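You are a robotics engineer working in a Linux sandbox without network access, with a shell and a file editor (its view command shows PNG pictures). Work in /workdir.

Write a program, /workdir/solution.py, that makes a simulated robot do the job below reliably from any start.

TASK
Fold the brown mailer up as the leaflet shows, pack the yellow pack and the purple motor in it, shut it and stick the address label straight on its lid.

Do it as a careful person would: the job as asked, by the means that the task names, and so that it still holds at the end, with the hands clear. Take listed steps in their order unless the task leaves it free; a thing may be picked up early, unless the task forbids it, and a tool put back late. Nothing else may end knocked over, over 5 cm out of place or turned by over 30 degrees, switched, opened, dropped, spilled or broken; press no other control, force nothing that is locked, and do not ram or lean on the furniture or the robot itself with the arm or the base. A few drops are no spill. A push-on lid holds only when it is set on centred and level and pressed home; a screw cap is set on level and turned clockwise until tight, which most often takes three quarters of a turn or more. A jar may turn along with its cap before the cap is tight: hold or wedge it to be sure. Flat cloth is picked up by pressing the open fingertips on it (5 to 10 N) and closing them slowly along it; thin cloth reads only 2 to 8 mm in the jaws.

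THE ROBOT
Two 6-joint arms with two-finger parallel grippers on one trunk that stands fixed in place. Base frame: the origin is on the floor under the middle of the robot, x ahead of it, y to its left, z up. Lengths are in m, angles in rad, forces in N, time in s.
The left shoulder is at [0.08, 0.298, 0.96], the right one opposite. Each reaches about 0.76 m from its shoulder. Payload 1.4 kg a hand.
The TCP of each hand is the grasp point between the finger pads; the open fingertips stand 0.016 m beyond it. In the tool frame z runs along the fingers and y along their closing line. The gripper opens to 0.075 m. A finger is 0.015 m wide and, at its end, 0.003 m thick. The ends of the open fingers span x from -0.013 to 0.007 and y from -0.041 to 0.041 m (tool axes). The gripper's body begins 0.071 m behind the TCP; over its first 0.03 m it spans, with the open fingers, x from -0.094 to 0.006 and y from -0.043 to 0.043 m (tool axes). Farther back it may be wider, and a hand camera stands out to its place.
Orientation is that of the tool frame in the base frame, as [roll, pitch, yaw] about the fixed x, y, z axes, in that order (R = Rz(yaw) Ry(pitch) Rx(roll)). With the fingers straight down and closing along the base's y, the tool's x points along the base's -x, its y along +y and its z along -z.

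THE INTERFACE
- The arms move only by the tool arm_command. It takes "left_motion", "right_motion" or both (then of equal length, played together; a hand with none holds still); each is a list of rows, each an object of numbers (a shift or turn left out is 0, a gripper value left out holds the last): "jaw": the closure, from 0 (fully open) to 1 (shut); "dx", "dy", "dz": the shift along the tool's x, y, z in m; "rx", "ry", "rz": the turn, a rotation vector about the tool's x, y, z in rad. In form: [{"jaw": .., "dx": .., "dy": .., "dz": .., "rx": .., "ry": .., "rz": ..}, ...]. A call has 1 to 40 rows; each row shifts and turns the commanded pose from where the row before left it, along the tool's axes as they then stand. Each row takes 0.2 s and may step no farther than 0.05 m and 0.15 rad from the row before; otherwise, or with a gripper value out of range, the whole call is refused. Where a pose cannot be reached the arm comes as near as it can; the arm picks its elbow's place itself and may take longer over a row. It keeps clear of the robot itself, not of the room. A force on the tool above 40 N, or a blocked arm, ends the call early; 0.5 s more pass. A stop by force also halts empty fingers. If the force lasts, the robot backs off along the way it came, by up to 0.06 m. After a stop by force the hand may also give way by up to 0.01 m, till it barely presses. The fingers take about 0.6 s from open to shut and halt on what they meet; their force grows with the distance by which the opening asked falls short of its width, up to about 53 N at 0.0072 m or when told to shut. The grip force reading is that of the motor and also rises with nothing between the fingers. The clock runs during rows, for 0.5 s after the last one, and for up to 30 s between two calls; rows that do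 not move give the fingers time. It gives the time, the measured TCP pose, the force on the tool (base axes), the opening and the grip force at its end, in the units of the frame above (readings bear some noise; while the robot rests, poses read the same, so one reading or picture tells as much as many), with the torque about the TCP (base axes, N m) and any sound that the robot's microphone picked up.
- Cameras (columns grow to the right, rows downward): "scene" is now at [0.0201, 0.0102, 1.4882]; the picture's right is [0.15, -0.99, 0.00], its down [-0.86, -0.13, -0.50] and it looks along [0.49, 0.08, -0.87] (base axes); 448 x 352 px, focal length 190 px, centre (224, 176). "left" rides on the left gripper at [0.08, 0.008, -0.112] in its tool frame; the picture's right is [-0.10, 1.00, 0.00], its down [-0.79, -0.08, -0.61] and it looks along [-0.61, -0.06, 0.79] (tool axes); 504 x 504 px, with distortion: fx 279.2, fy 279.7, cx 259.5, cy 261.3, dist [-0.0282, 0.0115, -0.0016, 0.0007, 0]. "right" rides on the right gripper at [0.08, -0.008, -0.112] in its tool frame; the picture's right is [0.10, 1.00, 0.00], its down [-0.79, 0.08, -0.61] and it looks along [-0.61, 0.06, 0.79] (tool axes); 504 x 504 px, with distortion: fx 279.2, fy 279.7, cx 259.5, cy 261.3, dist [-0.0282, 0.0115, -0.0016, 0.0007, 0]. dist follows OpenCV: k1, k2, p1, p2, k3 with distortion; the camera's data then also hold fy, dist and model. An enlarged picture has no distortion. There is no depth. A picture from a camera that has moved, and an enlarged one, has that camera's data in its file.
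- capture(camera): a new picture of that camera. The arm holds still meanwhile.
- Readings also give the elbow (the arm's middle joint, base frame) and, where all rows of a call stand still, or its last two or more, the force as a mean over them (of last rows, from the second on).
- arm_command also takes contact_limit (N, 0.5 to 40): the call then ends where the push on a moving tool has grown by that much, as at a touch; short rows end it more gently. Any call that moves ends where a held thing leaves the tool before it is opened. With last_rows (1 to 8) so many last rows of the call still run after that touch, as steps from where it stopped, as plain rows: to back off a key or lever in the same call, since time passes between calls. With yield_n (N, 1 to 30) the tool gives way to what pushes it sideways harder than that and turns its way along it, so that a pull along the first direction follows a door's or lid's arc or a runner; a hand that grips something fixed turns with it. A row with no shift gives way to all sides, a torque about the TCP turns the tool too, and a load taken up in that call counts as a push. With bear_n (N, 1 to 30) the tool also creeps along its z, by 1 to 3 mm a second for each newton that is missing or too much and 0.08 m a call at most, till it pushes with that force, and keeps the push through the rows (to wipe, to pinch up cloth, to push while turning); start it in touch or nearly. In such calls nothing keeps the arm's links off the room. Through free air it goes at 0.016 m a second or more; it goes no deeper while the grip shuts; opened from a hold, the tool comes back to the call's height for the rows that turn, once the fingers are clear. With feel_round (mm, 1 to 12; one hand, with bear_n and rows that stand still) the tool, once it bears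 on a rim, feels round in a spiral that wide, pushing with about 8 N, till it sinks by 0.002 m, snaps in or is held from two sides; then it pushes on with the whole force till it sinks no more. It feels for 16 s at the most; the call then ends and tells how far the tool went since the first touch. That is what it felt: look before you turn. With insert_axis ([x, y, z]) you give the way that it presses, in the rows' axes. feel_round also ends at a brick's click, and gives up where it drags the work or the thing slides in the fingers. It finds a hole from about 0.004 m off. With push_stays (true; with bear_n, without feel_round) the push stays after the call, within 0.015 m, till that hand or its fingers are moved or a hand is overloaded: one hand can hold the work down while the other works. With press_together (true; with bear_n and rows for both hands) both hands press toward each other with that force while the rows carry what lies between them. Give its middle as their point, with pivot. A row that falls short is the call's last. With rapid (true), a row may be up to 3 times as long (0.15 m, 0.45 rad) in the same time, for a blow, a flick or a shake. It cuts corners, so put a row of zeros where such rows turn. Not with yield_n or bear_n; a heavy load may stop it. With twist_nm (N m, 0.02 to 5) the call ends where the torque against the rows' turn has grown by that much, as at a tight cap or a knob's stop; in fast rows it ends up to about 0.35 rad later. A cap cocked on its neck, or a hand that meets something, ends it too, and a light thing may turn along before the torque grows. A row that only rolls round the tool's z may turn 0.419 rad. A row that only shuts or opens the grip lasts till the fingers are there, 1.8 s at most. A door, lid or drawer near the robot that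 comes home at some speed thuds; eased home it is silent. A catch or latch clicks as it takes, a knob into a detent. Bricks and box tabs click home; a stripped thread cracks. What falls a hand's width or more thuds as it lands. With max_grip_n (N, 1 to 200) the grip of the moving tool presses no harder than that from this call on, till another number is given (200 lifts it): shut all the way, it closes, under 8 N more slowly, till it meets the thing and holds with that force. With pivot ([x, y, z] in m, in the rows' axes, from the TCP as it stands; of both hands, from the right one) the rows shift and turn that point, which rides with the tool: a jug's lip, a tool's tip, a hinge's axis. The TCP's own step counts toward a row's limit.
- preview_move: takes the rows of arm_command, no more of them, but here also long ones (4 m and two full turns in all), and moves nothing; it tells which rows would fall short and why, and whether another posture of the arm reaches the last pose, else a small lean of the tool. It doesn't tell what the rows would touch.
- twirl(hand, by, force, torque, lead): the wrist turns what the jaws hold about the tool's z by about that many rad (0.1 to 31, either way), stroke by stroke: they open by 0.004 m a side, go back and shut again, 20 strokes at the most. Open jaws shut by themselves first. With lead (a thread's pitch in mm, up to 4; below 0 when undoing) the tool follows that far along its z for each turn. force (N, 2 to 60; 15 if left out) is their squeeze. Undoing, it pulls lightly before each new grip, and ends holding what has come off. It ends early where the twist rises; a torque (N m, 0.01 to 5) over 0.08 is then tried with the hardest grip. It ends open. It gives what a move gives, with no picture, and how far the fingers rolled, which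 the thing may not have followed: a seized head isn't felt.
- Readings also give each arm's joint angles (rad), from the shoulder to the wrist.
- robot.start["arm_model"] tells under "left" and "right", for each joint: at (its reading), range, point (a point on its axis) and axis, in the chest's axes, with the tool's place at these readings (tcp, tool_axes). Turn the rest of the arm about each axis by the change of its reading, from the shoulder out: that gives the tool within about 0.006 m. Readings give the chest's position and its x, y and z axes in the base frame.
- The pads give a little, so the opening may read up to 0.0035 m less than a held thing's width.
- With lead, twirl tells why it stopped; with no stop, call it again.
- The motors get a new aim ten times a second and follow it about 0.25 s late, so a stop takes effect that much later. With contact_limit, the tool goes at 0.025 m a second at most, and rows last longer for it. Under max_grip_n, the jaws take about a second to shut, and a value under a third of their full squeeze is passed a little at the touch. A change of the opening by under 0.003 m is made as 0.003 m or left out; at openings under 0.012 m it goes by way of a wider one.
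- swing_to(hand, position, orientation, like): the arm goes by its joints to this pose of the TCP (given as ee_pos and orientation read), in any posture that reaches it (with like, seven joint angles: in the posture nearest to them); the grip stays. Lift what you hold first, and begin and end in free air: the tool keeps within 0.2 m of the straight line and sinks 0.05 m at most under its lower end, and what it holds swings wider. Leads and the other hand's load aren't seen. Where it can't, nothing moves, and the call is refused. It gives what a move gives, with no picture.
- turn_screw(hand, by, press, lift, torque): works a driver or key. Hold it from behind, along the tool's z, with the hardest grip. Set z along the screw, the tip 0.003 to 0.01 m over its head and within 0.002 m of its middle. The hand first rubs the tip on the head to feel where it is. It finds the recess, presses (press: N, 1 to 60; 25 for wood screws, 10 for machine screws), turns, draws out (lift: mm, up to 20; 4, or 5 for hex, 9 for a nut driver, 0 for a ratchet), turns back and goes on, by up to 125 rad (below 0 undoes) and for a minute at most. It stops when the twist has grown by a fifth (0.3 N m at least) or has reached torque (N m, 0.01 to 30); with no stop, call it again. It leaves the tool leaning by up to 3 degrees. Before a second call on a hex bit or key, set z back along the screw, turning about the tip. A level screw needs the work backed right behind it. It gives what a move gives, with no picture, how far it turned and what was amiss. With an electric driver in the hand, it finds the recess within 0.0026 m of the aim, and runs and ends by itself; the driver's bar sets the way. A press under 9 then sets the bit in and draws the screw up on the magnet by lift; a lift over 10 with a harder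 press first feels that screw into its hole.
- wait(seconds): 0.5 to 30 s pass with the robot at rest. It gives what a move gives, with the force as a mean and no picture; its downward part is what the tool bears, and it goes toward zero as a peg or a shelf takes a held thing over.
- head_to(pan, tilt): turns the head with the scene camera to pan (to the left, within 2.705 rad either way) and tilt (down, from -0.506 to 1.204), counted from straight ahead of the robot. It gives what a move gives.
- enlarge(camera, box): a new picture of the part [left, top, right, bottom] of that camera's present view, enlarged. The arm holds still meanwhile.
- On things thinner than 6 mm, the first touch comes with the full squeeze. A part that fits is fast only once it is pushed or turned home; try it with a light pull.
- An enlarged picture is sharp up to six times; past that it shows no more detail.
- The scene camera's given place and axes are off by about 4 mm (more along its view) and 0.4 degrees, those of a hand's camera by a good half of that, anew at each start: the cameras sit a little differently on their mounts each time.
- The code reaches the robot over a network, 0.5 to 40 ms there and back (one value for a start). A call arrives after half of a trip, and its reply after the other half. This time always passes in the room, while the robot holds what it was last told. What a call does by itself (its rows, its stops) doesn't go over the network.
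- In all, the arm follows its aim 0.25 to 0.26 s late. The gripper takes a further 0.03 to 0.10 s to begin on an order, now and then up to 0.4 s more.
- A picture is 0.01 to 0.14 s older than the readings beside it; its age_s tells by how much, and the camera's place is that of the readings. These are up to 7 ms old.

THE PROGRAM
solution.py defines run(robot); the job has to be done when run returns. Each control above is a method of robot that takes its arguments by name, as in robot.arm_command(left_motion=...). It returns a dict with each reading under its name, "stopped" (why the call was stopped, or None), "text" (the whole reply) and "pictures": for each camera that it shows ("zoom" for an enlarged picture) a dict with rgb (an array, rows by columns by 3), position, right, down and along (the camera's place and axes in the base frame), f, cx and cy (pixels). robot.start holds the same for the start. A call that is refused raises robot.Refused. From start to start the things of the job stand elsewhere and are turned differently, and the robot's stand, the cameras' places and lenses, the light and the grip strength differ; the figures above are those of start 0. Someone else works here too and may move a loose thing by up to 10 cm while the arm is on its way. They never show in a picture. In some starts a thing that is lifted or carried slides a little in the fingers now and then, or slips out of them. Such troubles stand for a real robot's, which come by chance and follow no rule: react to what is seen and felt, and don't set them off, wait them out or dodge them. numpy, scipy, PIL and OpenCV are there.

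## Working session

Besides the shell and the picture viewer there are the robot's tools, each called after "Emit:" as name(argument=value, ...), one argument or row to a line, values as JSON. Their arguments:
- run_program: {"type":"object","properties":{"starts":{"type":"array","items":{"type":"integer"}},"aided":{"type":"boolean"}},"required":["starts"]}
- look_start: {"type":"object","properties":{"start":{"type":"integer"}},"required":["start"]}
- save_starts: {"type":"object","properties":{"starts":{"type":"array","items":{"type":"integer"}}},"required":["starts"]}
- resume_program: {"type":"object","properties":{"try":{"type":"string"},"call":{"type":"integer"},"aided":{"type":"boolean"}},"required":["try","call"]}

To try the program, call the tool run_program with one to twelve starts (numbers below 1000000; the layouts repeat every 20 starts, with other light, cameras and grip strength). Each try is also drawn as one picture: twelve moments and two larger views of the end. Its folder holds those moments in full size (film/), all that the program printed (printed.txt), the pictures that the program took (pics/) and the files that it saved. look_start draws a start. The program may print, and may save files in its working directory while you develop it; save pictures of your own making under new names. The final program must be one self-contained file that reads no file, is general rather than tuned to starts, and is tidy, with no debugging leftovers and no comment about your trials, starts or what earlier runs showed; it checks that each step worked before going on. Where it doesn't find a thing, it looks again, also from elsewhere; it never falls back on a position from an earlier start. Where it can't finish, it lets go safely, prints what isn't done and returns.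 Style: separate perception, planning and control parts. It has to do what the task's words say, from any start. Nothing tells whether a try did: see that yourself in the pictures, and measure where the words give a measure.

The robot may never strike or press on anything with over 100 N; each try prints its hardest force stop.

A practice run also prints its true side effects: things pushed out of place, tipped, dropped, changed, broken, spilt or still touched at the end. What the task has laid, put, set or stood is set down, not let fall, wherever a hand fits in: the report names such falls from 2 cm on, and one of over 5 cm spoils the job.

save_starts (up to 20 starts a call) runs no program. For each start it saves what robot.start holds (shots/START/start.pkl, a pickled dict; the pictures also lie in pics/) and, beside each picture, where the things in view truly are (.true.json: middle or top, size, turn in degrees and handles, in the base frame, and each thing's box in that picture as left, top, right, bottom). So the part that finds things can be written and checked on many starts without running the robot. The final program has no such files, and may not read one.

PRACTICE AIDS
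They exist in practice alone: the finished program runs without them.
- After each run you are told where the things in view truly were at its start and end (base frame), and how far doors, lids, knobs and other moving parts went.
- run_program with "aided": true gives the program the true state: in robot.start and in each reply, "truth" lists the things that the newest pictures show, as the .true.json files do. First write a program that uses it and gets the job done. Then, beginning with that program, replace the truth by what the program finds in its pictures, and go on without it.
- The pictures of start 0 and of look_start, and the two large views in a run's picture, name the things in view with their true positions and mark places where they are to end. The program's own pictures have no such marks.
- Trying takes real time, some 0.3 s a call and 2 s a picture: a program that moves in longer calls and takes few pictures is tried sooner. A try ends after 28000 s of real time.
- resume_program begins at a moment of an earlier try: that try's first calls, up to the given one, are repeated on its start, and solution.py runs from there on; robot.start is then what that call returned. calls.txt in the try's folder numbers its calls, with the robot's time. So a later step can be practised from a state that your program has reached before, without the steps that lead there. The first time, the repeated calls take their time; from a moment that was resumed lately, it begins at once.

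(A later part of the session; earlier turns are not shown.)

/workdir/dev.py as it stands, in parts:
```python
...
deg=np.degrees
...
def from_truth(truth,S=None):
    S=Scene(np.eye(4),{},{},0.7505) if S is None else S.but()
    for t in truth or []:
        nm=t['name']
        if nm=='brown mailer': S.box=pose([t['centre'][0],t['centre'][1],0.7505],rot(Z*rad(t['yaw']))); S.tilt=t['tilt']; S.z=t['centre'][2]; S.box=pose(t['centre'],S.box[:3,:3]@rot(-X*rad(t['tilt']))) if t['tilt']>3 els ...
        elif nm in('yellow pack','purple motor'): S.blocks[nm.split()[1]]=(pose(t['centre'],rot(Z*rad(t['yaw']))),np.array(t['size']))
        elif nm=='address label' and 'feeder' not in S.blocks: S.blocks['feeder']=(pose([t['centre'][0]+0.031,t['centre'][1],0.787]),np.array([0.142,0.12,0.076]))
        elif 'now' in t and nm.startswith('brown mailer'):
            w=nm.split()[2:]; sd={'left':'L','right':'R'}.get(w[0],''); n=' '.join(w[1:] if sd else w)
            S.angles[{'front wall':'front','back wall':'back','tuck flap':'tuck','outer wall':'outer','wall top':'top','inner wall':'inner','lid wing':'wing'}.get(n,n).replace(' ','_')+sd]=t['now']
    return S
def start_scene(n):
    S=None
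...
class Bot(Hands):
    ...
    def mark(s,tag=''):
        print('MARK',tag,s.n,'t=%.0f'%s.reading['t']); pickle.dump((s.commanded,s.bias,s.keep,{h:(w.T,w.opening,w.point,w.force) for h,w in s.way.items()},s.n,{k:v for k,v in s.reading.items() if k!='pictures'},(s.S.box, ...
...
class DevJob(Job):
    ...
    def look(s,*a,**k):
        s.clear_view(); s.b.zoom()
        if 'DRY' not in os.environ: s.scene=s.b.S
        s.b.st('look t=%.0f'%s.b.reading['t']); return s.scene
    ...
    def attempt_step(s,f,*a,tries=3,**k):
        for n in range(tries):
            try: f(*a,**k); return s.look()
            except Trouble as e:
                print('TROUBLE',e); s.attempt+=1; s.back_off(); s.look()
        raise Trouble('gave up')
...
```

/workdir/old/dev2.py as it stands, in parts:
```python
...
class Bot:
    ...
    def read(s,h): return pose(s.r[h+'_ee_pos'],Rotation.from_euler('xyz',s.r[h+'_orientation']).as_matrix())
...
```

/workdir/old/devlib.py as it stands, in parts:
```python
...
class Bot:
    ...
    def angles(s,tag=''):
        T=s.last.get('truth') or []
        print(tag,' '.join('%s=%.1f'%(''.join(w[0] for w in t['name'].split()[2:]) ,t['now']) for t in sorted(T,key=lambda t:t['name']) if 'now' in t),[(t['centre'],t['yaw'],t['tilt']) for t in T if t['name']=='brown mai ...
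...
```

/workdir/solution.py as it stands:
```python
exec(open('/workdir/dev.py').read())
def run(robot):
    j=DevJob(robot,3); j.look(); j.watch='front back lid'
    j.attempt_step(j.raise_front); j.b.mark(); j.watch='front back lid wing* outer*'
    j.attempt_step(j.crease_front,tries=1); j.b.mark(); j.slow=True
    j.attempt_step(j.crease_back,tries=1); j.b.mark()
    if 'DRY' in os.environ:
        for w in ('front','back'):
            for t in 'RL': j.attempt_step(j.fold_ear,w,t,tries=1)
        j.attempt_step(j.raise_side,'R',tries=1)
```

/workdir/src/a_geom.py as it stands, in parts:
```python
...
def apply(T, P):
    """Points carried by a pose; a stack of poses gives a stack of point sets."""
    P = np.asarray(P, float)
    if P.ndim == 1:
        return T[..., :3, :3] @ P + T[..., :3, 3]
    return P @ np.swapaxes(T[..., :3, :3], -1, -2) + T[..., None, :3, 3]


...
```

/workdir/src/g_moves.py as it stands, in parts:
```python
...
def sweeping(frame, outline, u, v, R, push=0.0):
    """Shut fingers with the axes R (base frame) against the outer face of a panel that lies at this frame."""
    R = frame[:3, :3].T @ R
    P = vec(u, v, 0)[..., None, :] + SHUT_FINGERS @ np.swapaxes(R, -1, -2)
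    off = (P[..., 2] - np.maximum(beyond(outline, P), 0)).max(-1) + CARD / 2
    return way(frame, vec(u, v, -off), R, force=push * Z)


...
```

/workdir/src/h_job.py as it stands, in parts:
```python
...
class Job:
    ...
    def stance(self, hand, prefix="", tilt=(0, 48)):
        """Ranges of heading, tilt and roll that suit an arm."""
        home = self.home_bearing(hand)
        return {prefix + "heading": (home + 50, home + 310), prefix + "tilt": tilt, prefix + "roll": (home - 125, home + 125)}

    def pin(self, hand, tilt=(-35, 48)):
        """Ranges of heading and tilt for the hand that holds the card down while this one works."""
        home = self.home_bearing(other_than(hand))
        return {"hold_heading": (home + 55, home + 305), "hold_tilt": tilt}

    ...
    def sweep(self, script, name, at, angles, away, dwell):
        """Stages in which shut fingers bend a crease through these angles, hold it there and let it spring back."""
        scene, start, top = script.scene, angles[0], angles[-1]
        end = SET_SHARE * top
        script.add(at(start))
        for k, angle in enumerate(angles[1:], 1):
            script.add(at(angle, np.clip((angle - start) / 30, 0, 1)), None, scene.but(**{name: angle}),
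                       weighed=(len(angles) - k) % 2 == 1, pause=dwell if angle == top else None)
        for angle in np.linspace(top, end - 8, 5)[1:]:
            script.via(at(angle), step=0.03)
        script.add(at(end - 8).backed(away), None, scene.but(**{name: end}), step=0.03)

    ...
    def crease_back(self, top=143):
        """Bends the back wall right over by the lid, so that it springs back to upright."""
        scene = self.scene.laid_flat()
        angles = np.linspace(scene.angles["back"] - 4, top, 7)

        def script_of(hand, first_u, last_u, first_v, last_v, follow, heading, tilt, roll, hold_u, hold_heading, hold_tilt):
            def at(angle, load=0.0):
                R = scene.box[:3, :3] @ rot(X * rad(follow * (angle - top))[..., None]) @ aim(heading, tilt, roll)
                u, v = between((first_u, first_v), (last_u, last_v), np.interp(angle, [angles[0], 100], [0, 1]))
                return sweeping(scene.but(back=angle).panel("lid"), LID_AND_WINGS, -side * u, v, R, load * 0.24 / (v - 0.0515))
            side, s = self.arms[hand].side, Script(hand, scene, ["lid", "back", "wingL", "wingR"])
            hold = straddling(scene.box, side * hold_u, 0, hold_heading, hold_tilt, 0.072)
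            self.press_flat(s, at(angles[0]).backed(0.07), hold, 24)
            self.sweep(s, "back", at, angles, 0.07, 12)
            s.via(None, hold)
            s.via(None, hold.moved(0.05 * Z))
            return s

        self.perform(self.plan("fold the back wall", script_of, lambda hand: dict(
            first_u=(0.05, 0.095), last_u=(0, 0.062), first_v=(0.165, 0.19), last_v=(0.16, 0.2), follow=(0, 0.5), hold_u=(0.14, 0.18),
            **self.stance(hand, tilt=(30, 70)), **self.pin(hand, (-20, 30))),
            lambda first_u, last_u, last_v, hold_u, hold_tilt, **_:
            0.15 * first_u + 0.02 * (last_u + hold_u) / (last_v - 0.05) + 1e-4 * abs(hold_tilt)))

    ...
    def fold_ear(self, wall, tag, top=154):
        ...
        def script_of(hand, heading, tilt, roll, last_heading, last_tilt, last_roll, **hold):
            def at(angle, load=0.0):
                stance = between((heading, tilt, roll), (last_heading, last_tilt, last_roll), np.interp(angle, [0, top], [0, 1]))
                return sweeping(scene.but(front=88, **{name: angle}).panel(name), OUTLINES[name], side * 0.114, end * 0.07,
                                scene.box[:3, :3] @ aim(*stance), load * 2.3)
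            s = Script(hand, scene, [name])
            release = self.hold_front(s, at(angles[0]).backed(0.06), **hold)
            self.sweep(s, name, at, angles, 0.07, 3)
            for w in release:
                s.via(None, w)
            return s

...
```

```bash
cd /workdir && sed -i 's/force=push \* Z)/force=vec(0, 0, push))/' src/g_moves.py && WHY=1 python3 dry.py 3 | cut -c1-200 | tail -n +19
```

```text
MARK  24 t=47
plan fold the back wall right first_u=0.0646 last_u=0.0368 first_v=0.188 last_v=0.199 follow=0.22 hold_u=0.152 heading=152 tilt=67.4 roll=-92.6 hold_heading=159 hold_tilt=-20 room 14 cost 38 3.8s
    0 r sl0.31/0.31 all32 fl65 tr291 feeder32 | l sl0.73/0.73 all50 fl50 tr187 motor51 arms 191/190
    4 r sl0.29/0.29 all27 fl29 tr307 wingR27 | l sl0.73/0.73 all20 fl20 tr166 motor32 arms 185/193
    6 r sl0.41/0.38 all16 fl121 tr246 tuck16 | l sl0.73/0.73 all20 fl20 tr166 motor32 arms 151/172
    8 r sl0.49/0.47 all14 fl150 tr138 tuck14 | l sl0.73/0.73 all16 fl20 tr166 wingL16 arms 97/128
    10 r sl0.15/0.14 all18 fl92 tr28 tuck18 q[ 0.4  0.3  2.7 -0.9  0.9  0.8] | l sl0.73/0.73 all20 fl20 tr166 motor32 arms 118/138
    15 r sl0.34/0.34 all76 fl158 tr233 wingR76 | l sl0.73/0.73 all20 fl20 tr166 back_earL22 arms 162/199
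MARK  35 t=67
plan fold the front_earR right hold_u=0.0537 hold_skew=-22.5 hold_flip=0.241 heading=174 tilt=13 roll=37.9 last_heading=174 last_tilt=30.5 last_roll=38.6 room 18 cost 1 1.8s
    0 r sl0.32/0.32 all77 fl95 tr88 wingR77 | l sl0.40/0.40 all87 fl97 tr125 wingL87 arms 45/42
    1 r sl0.32/0.32 all77 fl95 tr88 wingR77 | l sl0.54/0.54 all41 fl56 tr122 front_earL41 arms 36/29
    4 r sl0.46/0.46 all25 fl36 tr69 front_earR25 | l sl0.62/0.68 all19 fl60 tr119 front19 arms 18/31
    6 r sl0.36/0.35 all19 fl37 tr114 front_earR19 | l sl0.62/0.68 all19 fl60 tr119 front19 arms 36/31
    8 r sl0.32/0.32 all19 fl37 tr128 front_earR19 | l sl0.62/0.68 all19 fl60 tr119 front19 arms 37/32
    10 r sl0.37/0.38 all19 fl37 tr126 front_earR19 | l sl0.62/0.68 all19 fl60 tr119 front19 arms 22/20
    15 r sl0.25/0.25 all51 fl102 tr135 wingR51 | l sl0.62/0.68 all19 fl60 tr119 front19 arms 54/56
plan fold the front_earL left hold_u=0.0365 hold_skew=21.3 hold_flip=-0.697 heading=0.539 tilt=0 roll=-36.8 last_heading=0.926 last_tilt=35.6 last_roll=-36 room 19 cost 1 1.9s
    0 l sl0.49/0.49 all75 fl97 tr102 wingL75 | r sl0.51/0.51 all76 fl101 tr147 wingR76 arms 27/27
    1 l sl0.49/0.49 all75 fl97 tr102 wingL75 | r sl0.63/0.63 all50 fl59 tr140 front50 arms 27/27
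    4 l sl0.61/0.61 all32 fl37 tr68 front_earL32 | r sl0.63/0.69 all19 fl60 tr120 front19 arms 23/25
    6 l sl0.73/0.72 all19 fl37 tr136 front_earL19 | r sl0.63/0.69 all19 fl60 tr120 front19 arms 21/24
    8 l sl0.77/0.77 all22 fl36 tr145 wingL22 | r sl0.63/0.69 all19 fl60 tr120 front19 arms 25/35
    10 l sl0.69/0.67 all19 fl29 tr125 front19 | r sl0.63/0.69 all19 fl60 tr120 front19 arms 25/32
    15 l sl0.62/0.62 all36 fl103 tr170 wingL36 | r sl0.63/0.69 all19 fl60 tr120 front19 arms 45/61
plan fold the back_earR right hold_u=0.0295 hold_skew=-44.1 hold_flip=0.927 heading=157 tilt=26.5 roll=-142 last_heading=87 last_tilt=37.6 last_roll=-116 room 10 cost 12 2.4s
    0 r sl0.85/0.85 all14 fl82 tr232 wingR14 | l sl0.45/0.45 all69 fl88 tr141 back_earL69 arms 111/115
    1 r sl0.85/0.85 all14 fl82 tr232 wingR14 | l sl0.58/0.58 all16 fl55 tr139 front_earL16 arms 104/92
    4 r sl0.88/0.88 all10 fl28 tr230 feeder10 | l sl0.58/0.57 all16 fl55 tr110 front16 arms 80/107
    6 r sl0.73/0.73 all13 fl39 tr139 wingR13 | l sl0.58/0.57 all16 fl55 tr110 front16 arms 83/97
    8 r sl0.57/0.57 all11 fl41 tr103 front_earR11 | l sl0.58/0.57 all16 fl55 tr110 front16 arms 55/47
    10 r sl0.71/0.71 all12 fl37 tr111 front_earR12 | l sl0.58/0.57 all16 fl55 tr110 front16 arms 20/21
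    15 r sl0.35/0.35 all57 fl100 tr104 feeder57 | l sl0.58/0.57 all16 fl55 tr110 front16 arms 70/99
plan fold the back_earL left hold_u=0.0375 hold_skew=28.7 hold_flip=-0.429 heading=5.74 tilt=47.8 roll=-105 last_heading=27.3 last_tilt=41.2 last_roll=-9.05 room 9 cost 8 2.4s
    0 l sl0.45/0.45 all45 fl70 tr204 motor45 | r sl0.46/0.46 all75 fl98 tr145 wingR75 arms 152/155
    1 l sl0.45/0.45 all45 fl70 tr204 motor45 | r sl0.58/0.58 all38 fl58 tr141 front_earR38 arms 139/141
    4 l sl0.47/0.47 all13 fl30 tr207 wingL13 | r sl0.58/0.64 all18 fl59 tr116 front18 arms 118/103
    6 l sl0.54/0.50 all17 fl39 tr145 motor17 | r sl0.58/0.64 all18 fl59 tr116 front18 arms 103/94
    8 l sl0.66/0.64 all16 fl31 tr139 wingL16 | r sl0.58/0.64 all18 fl59 tr116 front18 arms 69/82
    10 l sl0.18/0.18 all9 fl20 tr162 wingL9 q[ 0.3  0.7  2.2 -0.4  1.1  1.9] | r sl0.58/0.64 all18 fl59 tr116 front18 arms 30/35
    15 l sl0.56/0.56 all64 fl86 tr134 wingL64 | r sl0.58/0.64 all18 fl59 tr116 front18 arms 112/104
plan raise the side wall right v=-0.0018 flip=-0.314 lean=18.2 across=27.6 last_across=26.3 hold_u=0.0494 hold_skew=-29.2 hold_flip=0.842 room -0 cost 63 3.7s
    0 r sl0.81/0.81 all-0 fl43 tr140 feeder-0 | l sl0.46/0.46 all69 fl98 tr145 front_earL69 arms 160/164
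    1 r sl0.81/0.81 all-0 fl43 tr140 feeder-0 | l sl0.59/0.59 all27 fl58 tr140 front_earL27 arms 129/134
    8 r sl0.87/0.87 all0 fl18 tr140 feeder0 | l sl0.59/0.65 all18 fl59 tr119 front18 arms 124/97
    13 r sl0.65/0.68 all27 fl96 tr156 wingR27 | l sl0.59/0.65 all18 fl59 tr119 front18 arms 112/84
    15 r sl0.41/0.41 all22 fl131 tr132 innerR22 | l sl0.59/0.65 all18 fl59 tr116 front18 arms 94/98
    16 r sl0.44/0.44 all21 fl144 tr138 innerR21 | l sl0.59/0.65 all18 fl59 tr116 front18 arms 57/55
    17 r sl0.48/0.48 all28 fl129 tr124 tuck28 | l sl0.59/0.65 all18 fl59 tr116 front18 arms 41/37
    18 r sl0.53/0.55 all21 fl113 tr113 tuck21 | l sl0.59/0.65 all18 fl59 tr116 front18 arms 32/32
    19 r sl0.59/0.61 all17 fl89 tr103 tuck17 | l sl0.59/0.65 all18 fl59 tr116 front18 arms 25/31
    22 r sl0.42/0.42 all56 fl152 tr139 tuck56 | l sl0.59/0.65 all18 fl59 tr116 front18 arms 51/54
    23 r sl0.35/0.35 all90 fl167 tr148 tuck90 | l sl0.59/0.65 all18 fl59 tr116 front18 arms 99/89
dry ok t=172
```

```bash
cd /workdir && cat > solution.py <<'E'
exec(open('/workdir/dev.py').read())
def run(robot):
    j=DevJob(robot,3); j.look(); j.watch='front back'
    j.attempt_step(j.raise_front); j.b.mark(); j.watch='front back'
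    j.attempt_step(j.crease_front,tries=1); j.b.mark(); j.slow=True; j.watch='front back lid wing* outerL'
    j.attempt_step(j.crease_back,tries=1); j.b.mark()
    if j.scene.angles['back']<65 or j.scene.angles['front']<65: return
    for w in ('front','back'):
        j.watch='front back %s_earL'%w
        j.attempt_step(j.fold_ear,w,'L',tries=1); j.b.mark()
E
python3 dry.py 3 | tail -1
```

```text
dry ok t=104
```

Emit:
run_program(
  starts=[3],
  aided=true,
)

```text
start 3: the program ran to its end; ended at 195 s after 71 calls; force stops 0; side effects: none; picture: runs/047_start3/film.png
truly, at the start (base frame, m): brown mailer middle [0.415, -0.01, 0.75], turned -90.0 degrees; yellow pack middle [0.58, 0.354, 0.762], turned -41.0 degrees; brown mailer inside top [0.419, -0.01, 0.752], turned -90.0 degrees; purple motor middle [0.569, 0.187, 0.767], turned 68.0 degrees; address label middle [0.418, -0.325, 0.824], turned -90.0 degrees; brown mailer left inner wall middle [0.415, 0.177, 0.75], turned to -0.0 degrees (shut 90.0, open 0.0); brown mailer left wall top middle [0.415, 0.142, 0.75], turned to -0.0 degrees (shut 90.0, open 0.0); brown mailer right front ear middle [0.332, -0.113, 0.75], turned to -0.0 degrees (shut 90.0, open 0.0); brown mailer left front ear middle [0.332, 0.093, 0.75], turned to -0.0 degrees (shut 90.0, open 0.0); brown mailer left outer wall middle [0.415, 0.106, 0.75], turned to -0.0 degrees (shut 90.0, open 0.0); brown mailer right wall top middle [0.415, -0.162, 0.75], turned to -0.0 degrees (shut 90.0, open 0.0); brown mailer right outer wall middle [0.415, -0.126, 0.75], turned to 0.0 degrees (shut 90.0, open 0.0); brown mailer right inner wall middle [0.415, -0.197, 0.75], turned to -0.0 degrees (shut 90.0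, open 0.0); brown mailer front wall middle [0.331, -0.01, 0.75], turned to 0.0 degrees (shut 90.0, open 0.0); brown mailer left back ear middle [0.498, 0.093, 0.75], turned to 0.0 degrees (shut 90.0, open 0.0); brown mailer right back ear middle [0.498, -0.113, 0.75], turned to 0.0 degrees (shut 90.0, open 0.0)
truly, at the end (base frame, m): brown mailer middle [0.415, -0.011, 0.75], turned -91.0 degrees; yellow pack middle [0.58, 0.354, 0.762], turned -41.0 degrees; brown mailer inside top [0.419, -0.011, 0.752], turned -91.0 degrees; purple motor middle [0.569, 0.187, 0.767], turned 68.0 degrees; address label middle [0.418, -0.325, 0.824], turned -90.0 degrees; label feeder middle [0.461, -0.325, 0.786], turned -90.0 degrees; brown mailer right inner wall middle [0.41, -0.198, 0.752], turned to -0.0 degrees (shut 90.0, open 0.0); brown mailer left inner wall middle [0.419, 0.176, 0.752], turned to 0.1 degrees (shut 90.0, open 0.0); brown mailer right wall top middle [0.411, -0.163, 0.751], turned to -0.0 degrees (shut 90.0, open 0.0); brown mailer right front ear middle [0.356, -0.112, 0.781], turned to -1.1 degrees (shut 90.0, open 0.0); brown mailer left wall top middle [0.418, 0.141, 0.751], turned to -0.1 degrees (shut 90.0, open 0.0); brown mailer left front ear middle [0.383, 0.072, 0.785], turned to 83.4 degrees (shut 90.0, open 0.0); brown mailer right outer wall middle [0.412, -0.127, 0.751], turned to 0.6 degrees (shut 90.0, open 0.0); brown mailer left outer wall middle [0.417, 0.105, 0.751], turned to 0.6 degrees (shut 90.0, open 0.0); brown mailer right back ear middle [0.482, -0.115, 0.775], turned to 0.0 degrees (shut 90.0, open 0.0); brown mailer left back ear middle [0.469, 0.071, 0.789], turned to 81.1 degrees (shut 90.0, open 0.0)
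truly, parts that move: brown mailer left inner wall turns from 90 (shut) to 0 (open) degrees: -0 at the start, -0.1 to 0.1 on the way, 0.1 at the end; brown mailer left wall top turns from 90 (shut) to 0 (open) degrees: -0 at the start, -0.1 to 1.4 on the way, -0.1 at the end; brown mailer right front ear turns from 90 (shut) to 0 (open) degrees: -0 at the start, -5.7 to -0 on the way, -1.1 at the end; brown mailer left front ear turns from 90 (shut) to 0 (open) degrees: -0 at the start, -5.7 to 147.1 on the way, 83.4 at the end; brown mailer left outer wall turns from 90 (shut) to 0 (open) degrees: -0 at the start, -0.9 to 2.5 on the way, 0.6 at the end; brown mailer right wall top turns from 90 (shut) to 0 (open) degrees: -0 at the start, -0 to -0 on the way, -0 at the end; brown mailer right outer wall turns from 90 (shut) to 0 (open) degrees: 0 at the start, 0 to 1.1 on the way, 0.6 at the end; brown mailer right inner wall turns from 90 (shut) to 0 (open) degrees: -0 at the start, -0 to -0 on the way, -0 at the end
0 | 415 -10 -91.0 t0 l err[1, -2, -2] F[0, 1, -1] r err[-1, 0, -3] F[-1, 1, 0]
look t=142 back=103 front=81 wingL=-7 | 415 -10 -91.0 t0
MARK  43 t=142
plan fold the front_earL left hold_u=0.04 hold_skew=40.6 hold_flip=-0.949 heading=27.6 tilt=9.25 roll=-29.9 last_heading=27.2 last_tilt=44.2 last_roll=-28 room 15 cost 3 2.5s
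1 back=67 front=81 feL=-1 | 415 -10 -91.0 t0 l err[1, 0, 1] F[0, 0, 0] r err[0, -1, 0] F[1, -1, 1]
2 back=66 front=80 feL=-1 | 415 -10 -91.0 t0 l err[1, 0, 1] F[0, 0, 1] r err[0, -1, -1] F[1, -1, 1]
3 back=65 front=87 feL=-1 | 415 -10 -91.0 t0 l err[1, 0, 1] F[0, 0, 0] r err[0, 0, 0] F[2, -2, 12]
4 back=65 front=87 feL=-1 | 415 -11 -91.0 t0 l err[1, 1, 2] F[0, 0, 1] r err[0, 0, 0] F[-1, 0, 13]
6 back=65 front=87 feL=40 | 415 -11 -91.0 t0 l err[5, -3, 4] F[-1, 0, 1] r err[0, 0, 0] F[0, 0, 12]
8 back=65 front=87 feL=102 | 415 -11 -91.0 t0 l err[5, -1, 4] F[-1, 0, 1] r err[1, 0, 0] F[0, -1, 13]
10 back=65 front=87 feL=147 | 415 -11 -91.0 t0 l err[0, -5, -1] F[-1, 2, 0] r err[1, 0, 0] F[1, -2, 14]
15 back=65 front=87 feL=83 | 415 -11 -91.0 t0 l err[1, -1, 0] F[2, -1, -1] r err[1, 0, 0] F[1, -1, 13]
19 back=65 front=81 feL=83 | 415 -11 -91.0 t0 l err[1, -2, 0] F[0, 0, 0] r err[-3, 0, -1] F[-1, 1, -1]
look t=169 back=65 front=81 feL=83 wingL=-7 | 415 -11 -91.0 t0
MARK  57 t=169
plan fold the back_earL left hold_u=0.049 hold_skew=15.1 hold_flip=-0.202 heading=13.1 tilt=44.6 roll=-95.3 last_heading=48.5 last_tilt=43.6 last_roll=-97.2 room 6 cost 10 2.2s
1 back=65 beL=-1 front=81 | 415 -11 -91.0 t0 l err[-2, -2, 1] F[1, 0, 0] r err[0, 0, 0] F[0, 0, 0]
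2 back=65 beL=-1 front=81 | 416 -11 -91.0 t0 l err[-2, -2, 1] F[-1, 0, 0] r err[0, 1, 0] F[0, 1, 0]
3 back=65 beL=-1 front=88 | 415 -11 -92.0 t0 l err[-2, -2, 1] F[-1, 0, 1] r err[-2, 0, 0] F[1, -1, 12]
4 back=65 beL=-1 front=88 | 415 -11 -92.0 t0 l err[-2, -1, 2] F[-1, 0, 1] r err[-1, 0, 0] F[1, -1, 13]
6 back=68 beL=42 front=93 | 415 -11 -91.0 t5 l err[4, -4, 2] F[-1, 3, -1] r err[-1, -1, 0] F[1, 0, 14]
8 back=63 beL=100 front=88 | 415 -11 -91.0 t0 l err[4, 1, 1] F[-1, 2, -1] r err[-2, 0, 0] F[2, -1, 10]
10 back=52 beL=143 front=88 | 415 -11 -91.0 t0 l err[-3, 6, 3] F[-2, -1, 0] r err[-2, 0, 0] F[0, 0, 12]
15 back=52 beL=81 front=88 | 415 -11 -91.0 t0 l err[2, -1, -2] F[-1, -1, 0] r err[-1, 0, 0] F[1, 0, 13]
19 back=52 beL=81 front=81 | 415 -11 -91.0 t0 l err[2, -1, -2] F[0, 1, -1] r err[-1, -2, -3] F[-1, 1, -1]
look t=195 back=52 beL=81 front=81 feL=83 wingL=-7 | 415 -11 -91.0 t0
MARK  71 t=195
```

```bash
cd /workdir && cut -c1-150 $(ls -d runs/* | tail -1)/printed.txt | head -32
```

```text
look t=2  | 415 -10 -90.0 t0
plan raise the front wall right scoop_u=0.0553 scoop_flip=-0.463 u=0.0578 flip=-0.841 slant=44.1 skew=17.5 hold_u=-0.0144 hold_v=0.0887 hold_heading=1
2 back=-0 front=-0 | 415 -10 -90.0 t0 l err[-3, -1, 0] F[2, 2, 17] r err[0, -1, 0] F[0, 0, 2]
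4 back=-0 front=-0 | 415 -10 -90.0 t0 l err[-1, -2, 0] F[0, 3, 17] r err[1, 2, 0] F[0, -5, 4]
10 back=4 front=0 | 415 -10 -90.0 t4 l err[-1, -2, 0] F[0, 2, 17] r err[-4, 20, 1] F[3, -2, 0]
TROUBLE the edge slipped off the finger
look t=22 back=4 | 415 -10 -90.0 t4
plan raise the front wall left scoop_u=-0.0588 scoop_flip=1 u=-0.0596 flip=0.991 slant=42.9 skew=-19 hold_u=0.000764 hold_v=0.095 hold_heading=3.19 ho
2 back=0 front=-1 | 415 -10 -90.0 t0 l err[0, 0, 1] F[0, 0, 3] r err[3, 0, 0] F[-1, 4, 16]
4 back=0 front=-0 | 415 -10 -90.0 t0 l err[-1, 1, 0] F[3, -5, 6] r err[0, -2, 0] F[-1, 3, 16]
10 back=32 front=7 | 423 -10 -90.0 t32 l err[-1, -1, -2] F[-1, -5, 0] r err[0, -2, 0] F[0, 2, 18]
15 back=10 front=1 | 416 -10 -90.0 t10 l err[-1, -2, 0] F[-2, -1, 2] r err[3, -1, -1] F[0, -2, 17]
17 back=12 front=30 | 416 -10 -90.0 t13 l err[-3, -10, -6] F[-1, -2, 2] r err[3, -1, -1] F[0, -1, 16]
20 back=83 front=14 | 460 -10 -90.0 t83 l err[0, 2, -2] F[-1, -5, -3] r err[3, 0, 0] F[0, -1, 17]
24 back=83 front=20 | 438 -10 -90.0 t57 l err[1, 2, 1] F[0, 0, 2] r err[0, -2, -4] F[-1, 0, -1]
28 back=40 front=91 | 414 -10 -90.0 t0 l err[1, -1, -1] F[-1, -1, 2] r err[0, -3, -5] F[-1, 0, 0]
31 back=40 front=49 | 414 -10 -90.0 t0 l err[1, 0, 0] F[1, 2, 0] r err[0, -3, -5] F[0, -1, -1]
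look t=72 back=40 front=49 | 414 -10 -90.0 t0
MARK  25 t=72
plan fold the front wall left u=0.027 follow=0 hold_u=0.0202 hold_v=0.0383 heading=43.1 tilt=43.9 roll=-185 hold_heading=111 hold_tilt=5.66 room 16 co
3 back=40 front=49 | 414 -10 -90.0 t0 l err[2, 0, 1] F[0, 0, 1] r err[-3, -2, -1] F[0, -1, 20]
10 back=40 front=137 | 416 -10 -91.0 t0 l err[0, -3, 2] F[0, -4, 5] r err[-2, 0, -1] F[0, 0, 19]
17 back=40 front=81 | 416 -10 -91.0 t0 l err[0, 0, 0] F[1, 1, 0] r err[-1, -3, -3] F[0, 0, -2]
look t=106 back=40 front=81 | 416 -10 -91.0 t0
MARK  32 t=106
plan fold the back wall right first_u=0.05 last_u=0.0414 first_v=0.19 last_v=0.2 follow=0.106 hold_u=0.16 heading=159 tilt=69.5 roll=-105 hold_heading
3 back=40 front=81 lid=0 outerL=-0 wingL=0 wingR=0 | 416 -10 -91.0 t0 l err[-1, 0, 0] F[0, -2, 24] r err[0, -1, -1] F[-1, -2, 1]
4 back=40 front=81 lid=0 outerL=-0 wingL=0 wingR=0 | 416 -10 -91.0 t0 l err[-1, 0, -1] F[0, -3, 23] r err[1, -2, 1] F[0, -3, 0]
6 back=66 front=81 lid=2 outerL=2 wingL=0 wingR=6 | 416 -10 -91.0 t3 l err[-1, 0, -1] F[-2, -2, 25] r err[-2, -6, -3] F[-1, 2, -1]
8 back=103 front=81 lid=5 outerL=2 wingL=0 wingR=8 | 416 -10 -91.0 t4 l err[-1, 0, -1] F[-1, -2, 23] r err[1, -4, -5] F[0, 1, -2]
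10 back=103 front=81 lid=8 outerL=-1 wingL=-18 wingR=2 | 415 -10 -91.0 t0 l err[-2, 0, 0] F[-1, -3, 24] r err[2, 31, 22] F[1, 5, 5]
15 back=103 front=81 lid=1 outerL=-0 wingL=-7 wingR=0 | 415 -10 -91.0 t0 l err[-1, 0, -1] F[-1, -1, 24] r err[-1, 0, -3] F[1, 2, -2]
```

```bash
cd /workdir
python3 - <<'E'
s=open('dev.py').read()
s=s.replace('''    return S
def start_scene''','''    T={t['name'][13:]:t for t in truth or [] if 'pivot' in t and t['name'].startswith('brown mailer')}; B=inv(S.box)
    def axis_angle(part):
        for sd,sg in (('left',1),('right',-1)):
            if sd+' '+part in T: a=sg*B[:3,:3]@T[sd+' '+part]['axis']; return a
    a=axis_angle('back ear')
    if 'back wall' not in T and a is not None: S.angles['back']=deg(np.arctan2(a[2],a[1]))
    a=axis_angle('front ear')
    if 'front wall' not in T and a is not None: S.angles['front']=deg(np.arctan2(-a[2],a[1]))
    a=axis_angle('lid wing')
    if 'lid' not in T and a is not None: S.angles['lid']=(deg(np.arctan2(a[2],a[1]))-S.angles['back']+90)%360-90
    for sd,sg in (('left',-1),('right',1)):
        tag=sd[0].upper()
        if sd+' outer wall' not in T and sd+' wall top' in T: p=apply(B,T[sd+' wall top']['pivot']); S.angles['outer'+tag]=deg(np.arctan2(p[2],sg*p[0]-0.083))
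    S.seen=set(T)
    return S
def start_scene''',1)
open('dev.py','w').write(s)
s=open('src/h_job.py').read()
s=s.replace('''                       weighed=(len(angles) - k) % 2 == 1, pause=dwell''','''                       pause=dwell''')
s=s.replace('''angles = np.linspace(scene.angles["back"] - 4, top, 7)''','''angles = np.r_[np.linspace(scene.angles["back"] - 4, 95, 4), 110, 122, 133, top]''')
s=s.replace('''**self.stance(hand, tilt=(30, 70)), **self.pin(hand, (-20, 30))),''','''**self.stance(hand, tilt=(30, 70)), **self.pin(hand, (-48, 48))),''').replace("hold, 24)","hold, 22)").replace("hold_u=(0.14, 0.18)","hold_u=(0.14, 0.195)").replace(" / (last_v - 0.05) + 1e-4 * abs(hold_tilt)"," / (last_v - 0.05)").replace("last_v, hold_u, hold_tilt, **_","last_v, hold_u, **_")
s=s.replace("side * 0.114, end * 0.07,","side * 0.114, end * 0.066,").replace("self.sweep(s, name, at, angles, 0.07, 3)","self.sweep(s, name, at, angles, 0.07, 2)")
open('src/h_job.py','w').write(s)
E
cat > solution.py <<'E'
exec(open('/workdir/dev.py').read())
def run(robot):
    j=DevJob(robot,3); j.watch='front back lid wingL'
    j.attempt_step(j.crease_back,tries=1); j.b.mark()
    if j.scene.angles['back']<72 : return
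    for w in ('front','back'):
        j.watch='front back %s_earL'%w
        j.attempt_step(j.fold_ear,w,'L',tries=1); j.b.mark()
    j.slow=True; j.watch='front back front_earL back_earL outerL topL innerL'
    j.attempt_step(j.raise_side,'L',tries=3); j.b.mark()
E
WHY=1 python3 dry.py 3 runs/047_start3/mark_3_10[56]*.pkl | cut -c1-180 | awk '/^plan|^NO|^TR|dry/ {print; n++} /^    / && (n==1 || n==4) {print}'
```

```text
plan fold the back wall right first_u=0.05 last_u=0.0349 first_v=0.19 last_v=0.198 follow=0.268 hold_u=0.142 heading=152 tilt=69.9 roll=-102 hold_heading=0.667 hold_tilt=43.6 room 
    0 r sl0.30/0.30 all38 fl55 tr292 feeder38 | l sl0.53/0.53 all51 fl51 tr180 motor64 arms 211/207
    4 r sl0.35/0.35 all19 fl19 tr306 tuck25 | l sl0.53/0.71 all21 fl21 tr134 front_earL52 arms 170/184
    5 r sl0.37/0.35 all16 fl79 tr276 tuck16 | l sl0.53/0.71 all21 fl21 tr134 front_earL52 arms 154/176
    6 r sl0.40/0.38 all13 fl126 tr229 tuck13 | l sl0.53/0.71 all21 fl21 tr134 wingL33 arms 125/156
    7 r sl0.45/0.42 all17 fl146 tr178 tuck17 | l sl0.53/0.71 all19 fl21 tr134 wingL19 arms 129/134
    8 r sl0.48/0.46 all18 fl144 tr133 tuck18 | l sl0.53/0.71 all19 fl21 tr134 wingL19 arms 130/147
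    9 r sl0.41/0.40 all19 fl133 tr93 tuck19 | l sl0.53/0.71 all21 fl21 tr134 wingL26 arms 125/153
    10 r sl0.26/0.25 all19 fl116 tr56 tuck19 | l sl0.53/0.71 all19 fl21 tr134 wingL19 arms 121/154
    11 r sl0.14/0.13 all18 fl96 tr26 tuck18 q[ 0.3  0.4  2.7 -1.   0.9  1. ] | l sl0.53/0.71 all19 fl21 tr134 wingL19 arms 133/155
    16 r sl0.32/0.32 all72 fl152 tr231 wingR72 | l sl0.53/0.71 all21 fl21 tr134 wingL22 arms 184/205
plan fold the front_earL left hold_u=0.0424 hold_skew=24.2 hold_flip=-0.188 heading=5.74 tilt=20.5 roll=-180 last_heading=-1.97 last_tilt=34.8 last_roll=-177 room 18 cost 1 3.1s
plan fold the back_earL left hold_u=0.0409 hold_skew=33.6 hold_flip=-0.359 heading=27.1 tilt=46.3 roll=-81.1 last_heading=18.7 last_tilt=43.2 last_roll=-6.44 room 6 cost 16 3.4s
plan raise the side wall left v=-1.28e-05 flip=-0.82 lean=19.6 across=19.8 last_across=28.2 hold_u=0.0411 hold_skew=28.9 hold_flip=-0.955 room 17 cost 2 3.8s
    0 l sl0.83/0.83 all44 fl44 tr145 wingL55 | r sl0.45/0.45 all76 fl98 tr144 wingR76 arms 156/160
    1 l sl0.83/0.83 all44 fl44 tr145 wingL55 | r sl0.58/0.58 all35 fl58 tr140 front_earR35 arms 126/131
    8 l sl0.90/0.89 all19 fl19 tr145 wingL40 | r sl0.58/0.63 all18 fl59 tr119 front18 arms 121/94
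    13 l sl0.65/0.69 all27 fl96 tr160 wingL27 | r sl0.58/0.63 all18 fl59 tr119 front18 arms 105/80
    15 l sl0.44/0.44 all22 fl130 tr135 innerL22 | r sl0.58/0.64 all18 fl59 tr115 front18 arms 88/81
    16 l sl0.49/0.49 all21 fl143 tr140 innerL21 | r sl0.58/0.64 all18 fl59 tr115 front18 arms 47/45
    17 l sl0.52/0.52 all26 fl129 tr125 tuck26 | r sl0.58/0.64 all18 fl59 tr115 front18 arms 32/28
    18 l sl0.56/0.57 all22 fl112 tr112 tuck22 | r sl0.58/0.64 all18 fl59 tr115 front18 arms 22/23
    19 l sl0.61/0.63 all17 fl89 tr100 tuck17 | r sl0.58/0.64 all18 fl59 tr115 front18 arms 20/27
    22 l sl0.45/0.45 all55 fl152 tr139 tuck55 | r sl0.58/0.64 all18 fl59 tr115 front18 arms 44/48
    23 l sl0.37/0.37 all87 fl167 tr149 tuck87 | r sl0.58/0.64 all18 fl59 tr115 front18 arms 90/77
dry ok t=186
```

Emit:
resume_program(
  try="047_start3",
  call=32,
  aided=true,
)

```text
start 3: the program crashed; ended at 260 s after 66 calls; force stops 0; side effects: none; picture: runs/048_start3/film.png
truly, at the start (base frame, m): brown mailer middle [0.415, -0.01, 0.75], turned -90.0 degrees; yellow pack middle [0.58, 0.354, 0.762], turned -41.0 degrees; brown mailer inside top [0.419, -0.01, 0.752], turned -90.0 degrees; purple motor middle [0.569, 0.187, 0.767], turned 68.0 degrees; address label middle [0.418, -0.325, 0.824], turned -90.0 degrees; brown mailer left inner wall middle [0.415, 0.177, 0.75], turned to -0.0 degrees (shut 90.0, open 0.0); brown mailer left wall top middle [0.415, 0.142, 0.75], turned to -0.0 degrees (shut 90.0, open 0.0); brown mailer right front ear middle [0.332, -0.113, 0.75], turned to -0.0 degrees (shut 90.0, open 0.0); brown mailer left front ear middle [0.332, 0.093, 0.75], turned to -0.0 degrees (shut 90.0, open 0.0); brown mailer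 left outer wall middle [0.415, 0.106, 0.75], turned to -0.0 degrees (shut 90.0, open 0.0); brown mailer right wall top middle [0.415, -0.162, 0.75], turned to -0.0 degrees (shut 90.0, open 0.0); brown mailer right outer wall middle [0.415, -0.126, 0.75], turned to 0.0 degrees (shut 90.0, open 0.0); brown mailer right inner wall middle [0.415, -0.197, 0.75], turned to -0.0 degrees (shut 90.0, open 0.0); brown mailer front wall middle [0.331, -0.01, 0.75], turned to 0.0 degrees (shut 90.0, open 0.0); brown mailer left back ear middle [0.498, 0.093, 0.75], turned to 0.0 degrees (shut 90.0, open 0.0); brown mailer right back ear middle [0.498, -0.113, 0.75], turned to 0.0 degrees (shut 90.0, open 0.0)
truly, at the end (base frame, m): brown mailer middle [0.407, -0.01, 0.75], turned -85.0 degrees; yellow pack middle [0.58, 0.354, 0.762], turned -41.0 degrees; brown mailer inside top [0.411, -0.01, 0.752], turned -85.0 degrees; purple motor middle [0.569, 0.187, 0.767], turned 68.0 degrees; address label middle [0.418, -0.325, 0.824], turned -90.0 degrees; label feeder middle [0.461, -0.325, 0.786], turned -90.0 degrees; brown mailer left inner wall middle [0.392, 0.176, 0.754], turned to -0.7 degrees (shut 90.0, open 0.0); brown mailer right inner wall middle [0.421, -0.196, 0.751], turned to -0.0 degrees (shut 90.0, open 0.0); brown mailer left wall top middle [0.394, 0.141, 0.751], turned to 6.4 degrees (shut 90.0, open 0.0); brown mailer right front ear middle [0.355, -0.117, 0.781], turned to -1.1 degrees (shut 90.0, open 0.0); brown mailer right wall top middle [0.419, -0.161, 0.751], turned to -0.0 degrees (shut 90.0, open 0.0); brown mailer left outer wall middle [0.397, 0.106, 0.75], turned to 0.0 degrees (shut 90.0, open 0.0); brown mailer left front ear middle [0.363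, 0.067, 0.786], turned to 90.6 degrees (shut 90.0, open 0.0); brown mailer right outer wall middle [0.416, -0.126, 0.751], turned to 0.3 degrees (shut 90.0, open 0.0); brown mailer left lid wing middle [0.509, 0.094, 0.849], turned to -13.8 degrees (shut 90.0, open 0.0); brown mailer left back ear middle [0.446, 0.076, 0.789], turned to 83.3 degrees (shut 90.0, open 0.0)
truly, parts that move: brown mailer left inner wall turns from 90 (shut) to 0 (open) degrees: -0 at the start, -2.9 to -0 on the way, -0.7 at the end; brown mailer left wall top turns from 90 (shut) to 0 (open) degrees: -0 at the start, -0 to 6.4 on the way, 6.4 at the end; brown mailer right front ear turns from 90 (shut) to 0 (open) degrees: -0 at the start, -5.7 to -0 on the way, -1.1 at the end; brown mailer left front ear turns from 90 (shut) to 0 (open) degrees: -0 at the start, -5.7 to 162.9 on the way, 90.6 at the end; brown mailer left outer wall turns from 90 (shut) to 0 (open) degrees: -0 at the start, -0 to 0.8 on the way, 0 at the end; brown mailer right wall top turns from 90 (shut) to 0 (open) degrees: -0 at the start, -0 to -0 on the way, -0 at the end; brown mailer right outer wall turns from 90 (shut) to 0 (open) degrees: 0 at the start, 0 to 0.7 on the way, 0.3 at the end; brown mailer right inner wall turns from 90 (shut) to 0 (open) degrees: -0 at the start, -0 to -0 on the way, -0 at the end
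 back=61 beL=83 front=87 feL=91 innerL=-1 outerL=0 topL=0 | 406 -10 -85.0 t0 l err[-1, -1, 0] F[0, 0, 0] r err[0, 1, 0] F[1, -1, 10]
5 back=61 beL=83 front=87 feL=91 innerL=-0 outerL=-0 topL=0 | 406 -10 -85.0 t0 l err[-1, -1, 0] F[-1, -2, 2] r err[0, 1, 0] F[0, -1, 11]
7 back=61 beL=83 front=88 feL=91 innerL=-0 outerL=-0 topL=0 | 406 -10 -85.0 t0 l err[1, 1, 1] F[-5, 0, 3] r err[-3, 0, 0] F[3, -1, 14]
8 back=61 beL=83 front=88 feL=91 innerL=-0 outerL=0 topL=1 | 406 -10 -85.0 t0 l err[1, 1, 2] F[-5, -1, 0] r err[-3, 0, 0] F[4, -1, 14]
13 back=61 beL=83 front=88 feL=91 innerL=-2 outerL=-0 topL=5 | 406 -10 -85.0 t0 l err[21, 3, -4] F[0, -2, 0] r err[-2, 0, 0] F[1, 0, 14]
TROUBLE the edge slipped off the finger
look t=237 back=61 beL=83 front=81 feL=91 innerL=-2 topL=5 wingL=-14 wingR=8 | 406 -10 -85.0 t0
plan raise the side wall left v=-2.76e-07 flip=-0.686 lean=0 across=21.8 last_across=40 hold_u=0.0447 hold_skew=22.8 hold_flip=-0.156 room 18 cost 0 3.1s
1 back=61 beL=83 front=81 feL=91 innerL=-2 outerL=-0 topL=5 | 406 -10 -85.0 t0 l err[1, -2, 3] F[0, 0, 0] r err[0, -1, 1] F[1, -1, 2]
2 back=61 beL=83 front=81 feL=91 innerL=-2 outerL=0 topL=5 | 407 -10 -85.0 t0 l err[1, -2, 3] F[0, -2, 0] r err[-1, 1, 2] F[1, 0, 1]
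3 back=61 beL=83 front=88 feL=91 innerL=-2 outerL=0 topL=5 | 407 -10 -85.0 t0 l err[1, -2, 3] F[0, 0, 0] r err[-1, 2, 2] F[2, -2, 13]
5 back=62 beL=83 front=88 feL=91 innerL=-3 outerL=-0 topL=3 | 407 -10 -85.0 t0 l err[1, 0, 0] F[-1, -1, 3] r err[-1, 1, 2] F[1, -1, 14]
7 back=62 beL=83 front=88 feL=91 innerL=-3 outerL=-0 topL=3 | 407 -10 -85.0 t0 l err[1, 0, 0] F[-5, 0, 5] r err[-2, 1, 2] F[0, 1, 14]
8 back=62 beL=83 front=88 feL=91 innerL=-3 outerL=-0 topL=4 | 407 -10 -85.0 t0 l err[1, 1, 2] F[-6, -1, -1] r err[-2, 1, 2] F[2, 0, 16]
13 back=61 beL=83 front=88 feL=91 innerL=-1 outerL=-0 topL=6 | 407 -10 -85.0 t0 l err[21, 5, -3] F[0, 1, 0] r err[-2, 1, 1] F[2, 0, 14]
TROUBLE the edge slipped off the finger
look t=260 back=62 beL=83 front=76 feL=91 topL=6 wingL=-14 wingR=8 | 407 -10 -85.0 t0
Traceback (most recent call last):
  File "solution.py", line 10, in run
    j.attempt_step(j.raise_side,'L',tries=3); j.b.mark()
    ~~~~~~~~~~~~~~^^^^^^^^^^^^^^^^^^^^^^^^^^
  File "<string>", line 97, in attempt_step
<run_path>.Trouble: gave up
```

```bash
cd /workdir && cut -c1-150 $(ls -d runs/* | tail -1)/printed.txt | head -26
```

```text
plan fold the back wall right first_u=0.05 last_u=0.0349 first_v=0.19 last_v=0.198 follow=0.268 hold_u=0.142 heading=152 tilt=69.9 roll=-102 hold_head
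3 back=40 front=81 lid=0 wingL=0 | 416 -10 -91.0 t0 l err[-1, -3, -1] F[1, -1, 23] r err[1, 0, 0] F[0, -1, 1]
11 back=135 front=81 lid=9 wingL=-19 | 416 -10 -91.0 t0 l err[-1, -3, -1] F[-2, 0, 23] r err[0, -1, -5] F[1, 0, 1]
18 back=79 front=81 lid=1 wingL=-14 | 406 -8 -84.0 t0 l err[0, -1, -3] F[-1, -1, -1] r err[-1, 0, -2] F[0, 1, -1]
look t=144 back=78 front=81 wingL=-14 wingR=8 | 406 -8 -84.0 t0
MARK  39 t=144
plan fold the front_earL left hold_u=0.0421 hold_skew=27 hold_flip=-0.594 heading=-9.91 tilt=10.5 roll=-14.8 last_heading=-9.77 last_tilt=32.3 last_ro
1 back=78 front=81 feL=-1 | 406 -8 -84.0 t0 l err[0, 0, 1] F[-1, 0, 1] r err[1, -1, -2] F[1, -1, 1]
2 back=78 front=81 feL=-1 | 406 -8 -84.0 t0 l err[0, 0, 1] F[0, 1, 0] r err[1, 0, -1] F[0, -1, 0]
3 back=77 front=87 feL=-1 | 406 -9 -84.0 t0 l err[0, 0, 1] F[0, 1, 0] r err[0, -1, -1] F[2, -2, 13]
10 back=77 front=88 feL=163 | 406 -9 -85.0 t0 l err[0, -7, 0] F[-1, 1, 0] r err[2, 0, -1] F[0, -2, 13]
19 back=77 front=81 feL=91 | 406 -9 -85.0 t0 l err[-1, -1, -2] F[0, 0, 0] r err[0, -1, -4] F[-1, 1, 0]
look t=167 back=77 front=81 feL=91 wingL=-14 wingR=8 | 406 -9 -85.0 t0
MARK  49 t=167
plan fold the back_earL left hold_u=0.0362 hold_skew=34.1 hold_flip=-0.416 heading=22 tilt=43.9 roll=-61.5 last_heading=57.7 last_tilt=35.9 last_roll=
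1 back=77 beL=-1 front=81 | 406 -9 -85.0 t0 l err[-1, 0, 1] F[-1, 0, 0] r err[0, -2, -1] F[0, -2, 1]
2 back=75 beL=-1 front=81 | 406 -9 -85.0 t0 l err[-1, 0, 1] F[0, 0, 0] r err[0, 0, 0] F[0, -1, 1]
3 back=74 beL=-1 front=87 | 405 -9 -85.0 t0 l err[-1, 0, 1] F[-1, 0, 1] r err[0, 0, 0] F[2, -3, 14]
10 back=60 beL=150 front=88 | 405 -10 -85.0 t0 l err[2, 8, 7] F[-2, -1, 1] r err[1, 0, 0] F[0, -1, 14]
19 back=61 beL=83 front=81 | 406 -10 -85.0 t0 l err[2, 1, -1] F[0, 1, -1] r err[-3, 0, -1] F[-1, 1, -1]
look t=192 back=61 beL=83 front=81 feL=91 wingL=-14 wingR=8 | 406 -10 -85.0 t0
MARK  59 t=192
plan raise the side wall left v=1.12e-06 flip=-0.614 lean=0 across=21.9 last_across=34.6 hold_u=0.055 hold_skew=20 hold_flip=-0.49 room 18 cost 0 2.8s
1 back=60 beL=83 front=81 feL=91 innerL=-0 outerL=0 topL=0 | 406 -10 -85.0 t0 l err[0, -1, 1] F[-1, -1, 0] r err[0, 0, 1] F[0, 0, 0]
2 back=60 beL=83 front=81 feL=91 innerL=-0 outerL=0 topL=0 | 407 -9 -85.0 t0 l err[0, -1, 1] F[0, -1, 0] r err[0, 0, 1] F[0, 0, 0]
3 back=60 beL=83 front=88 feL=91 innerL=-0 outerL=0 topL=0 | 406 -9 -85.0 t0 l err[0, -1, 1] F[-1, -1, 1] r err[-1, 0, 0] F[1, 0, 12]
```

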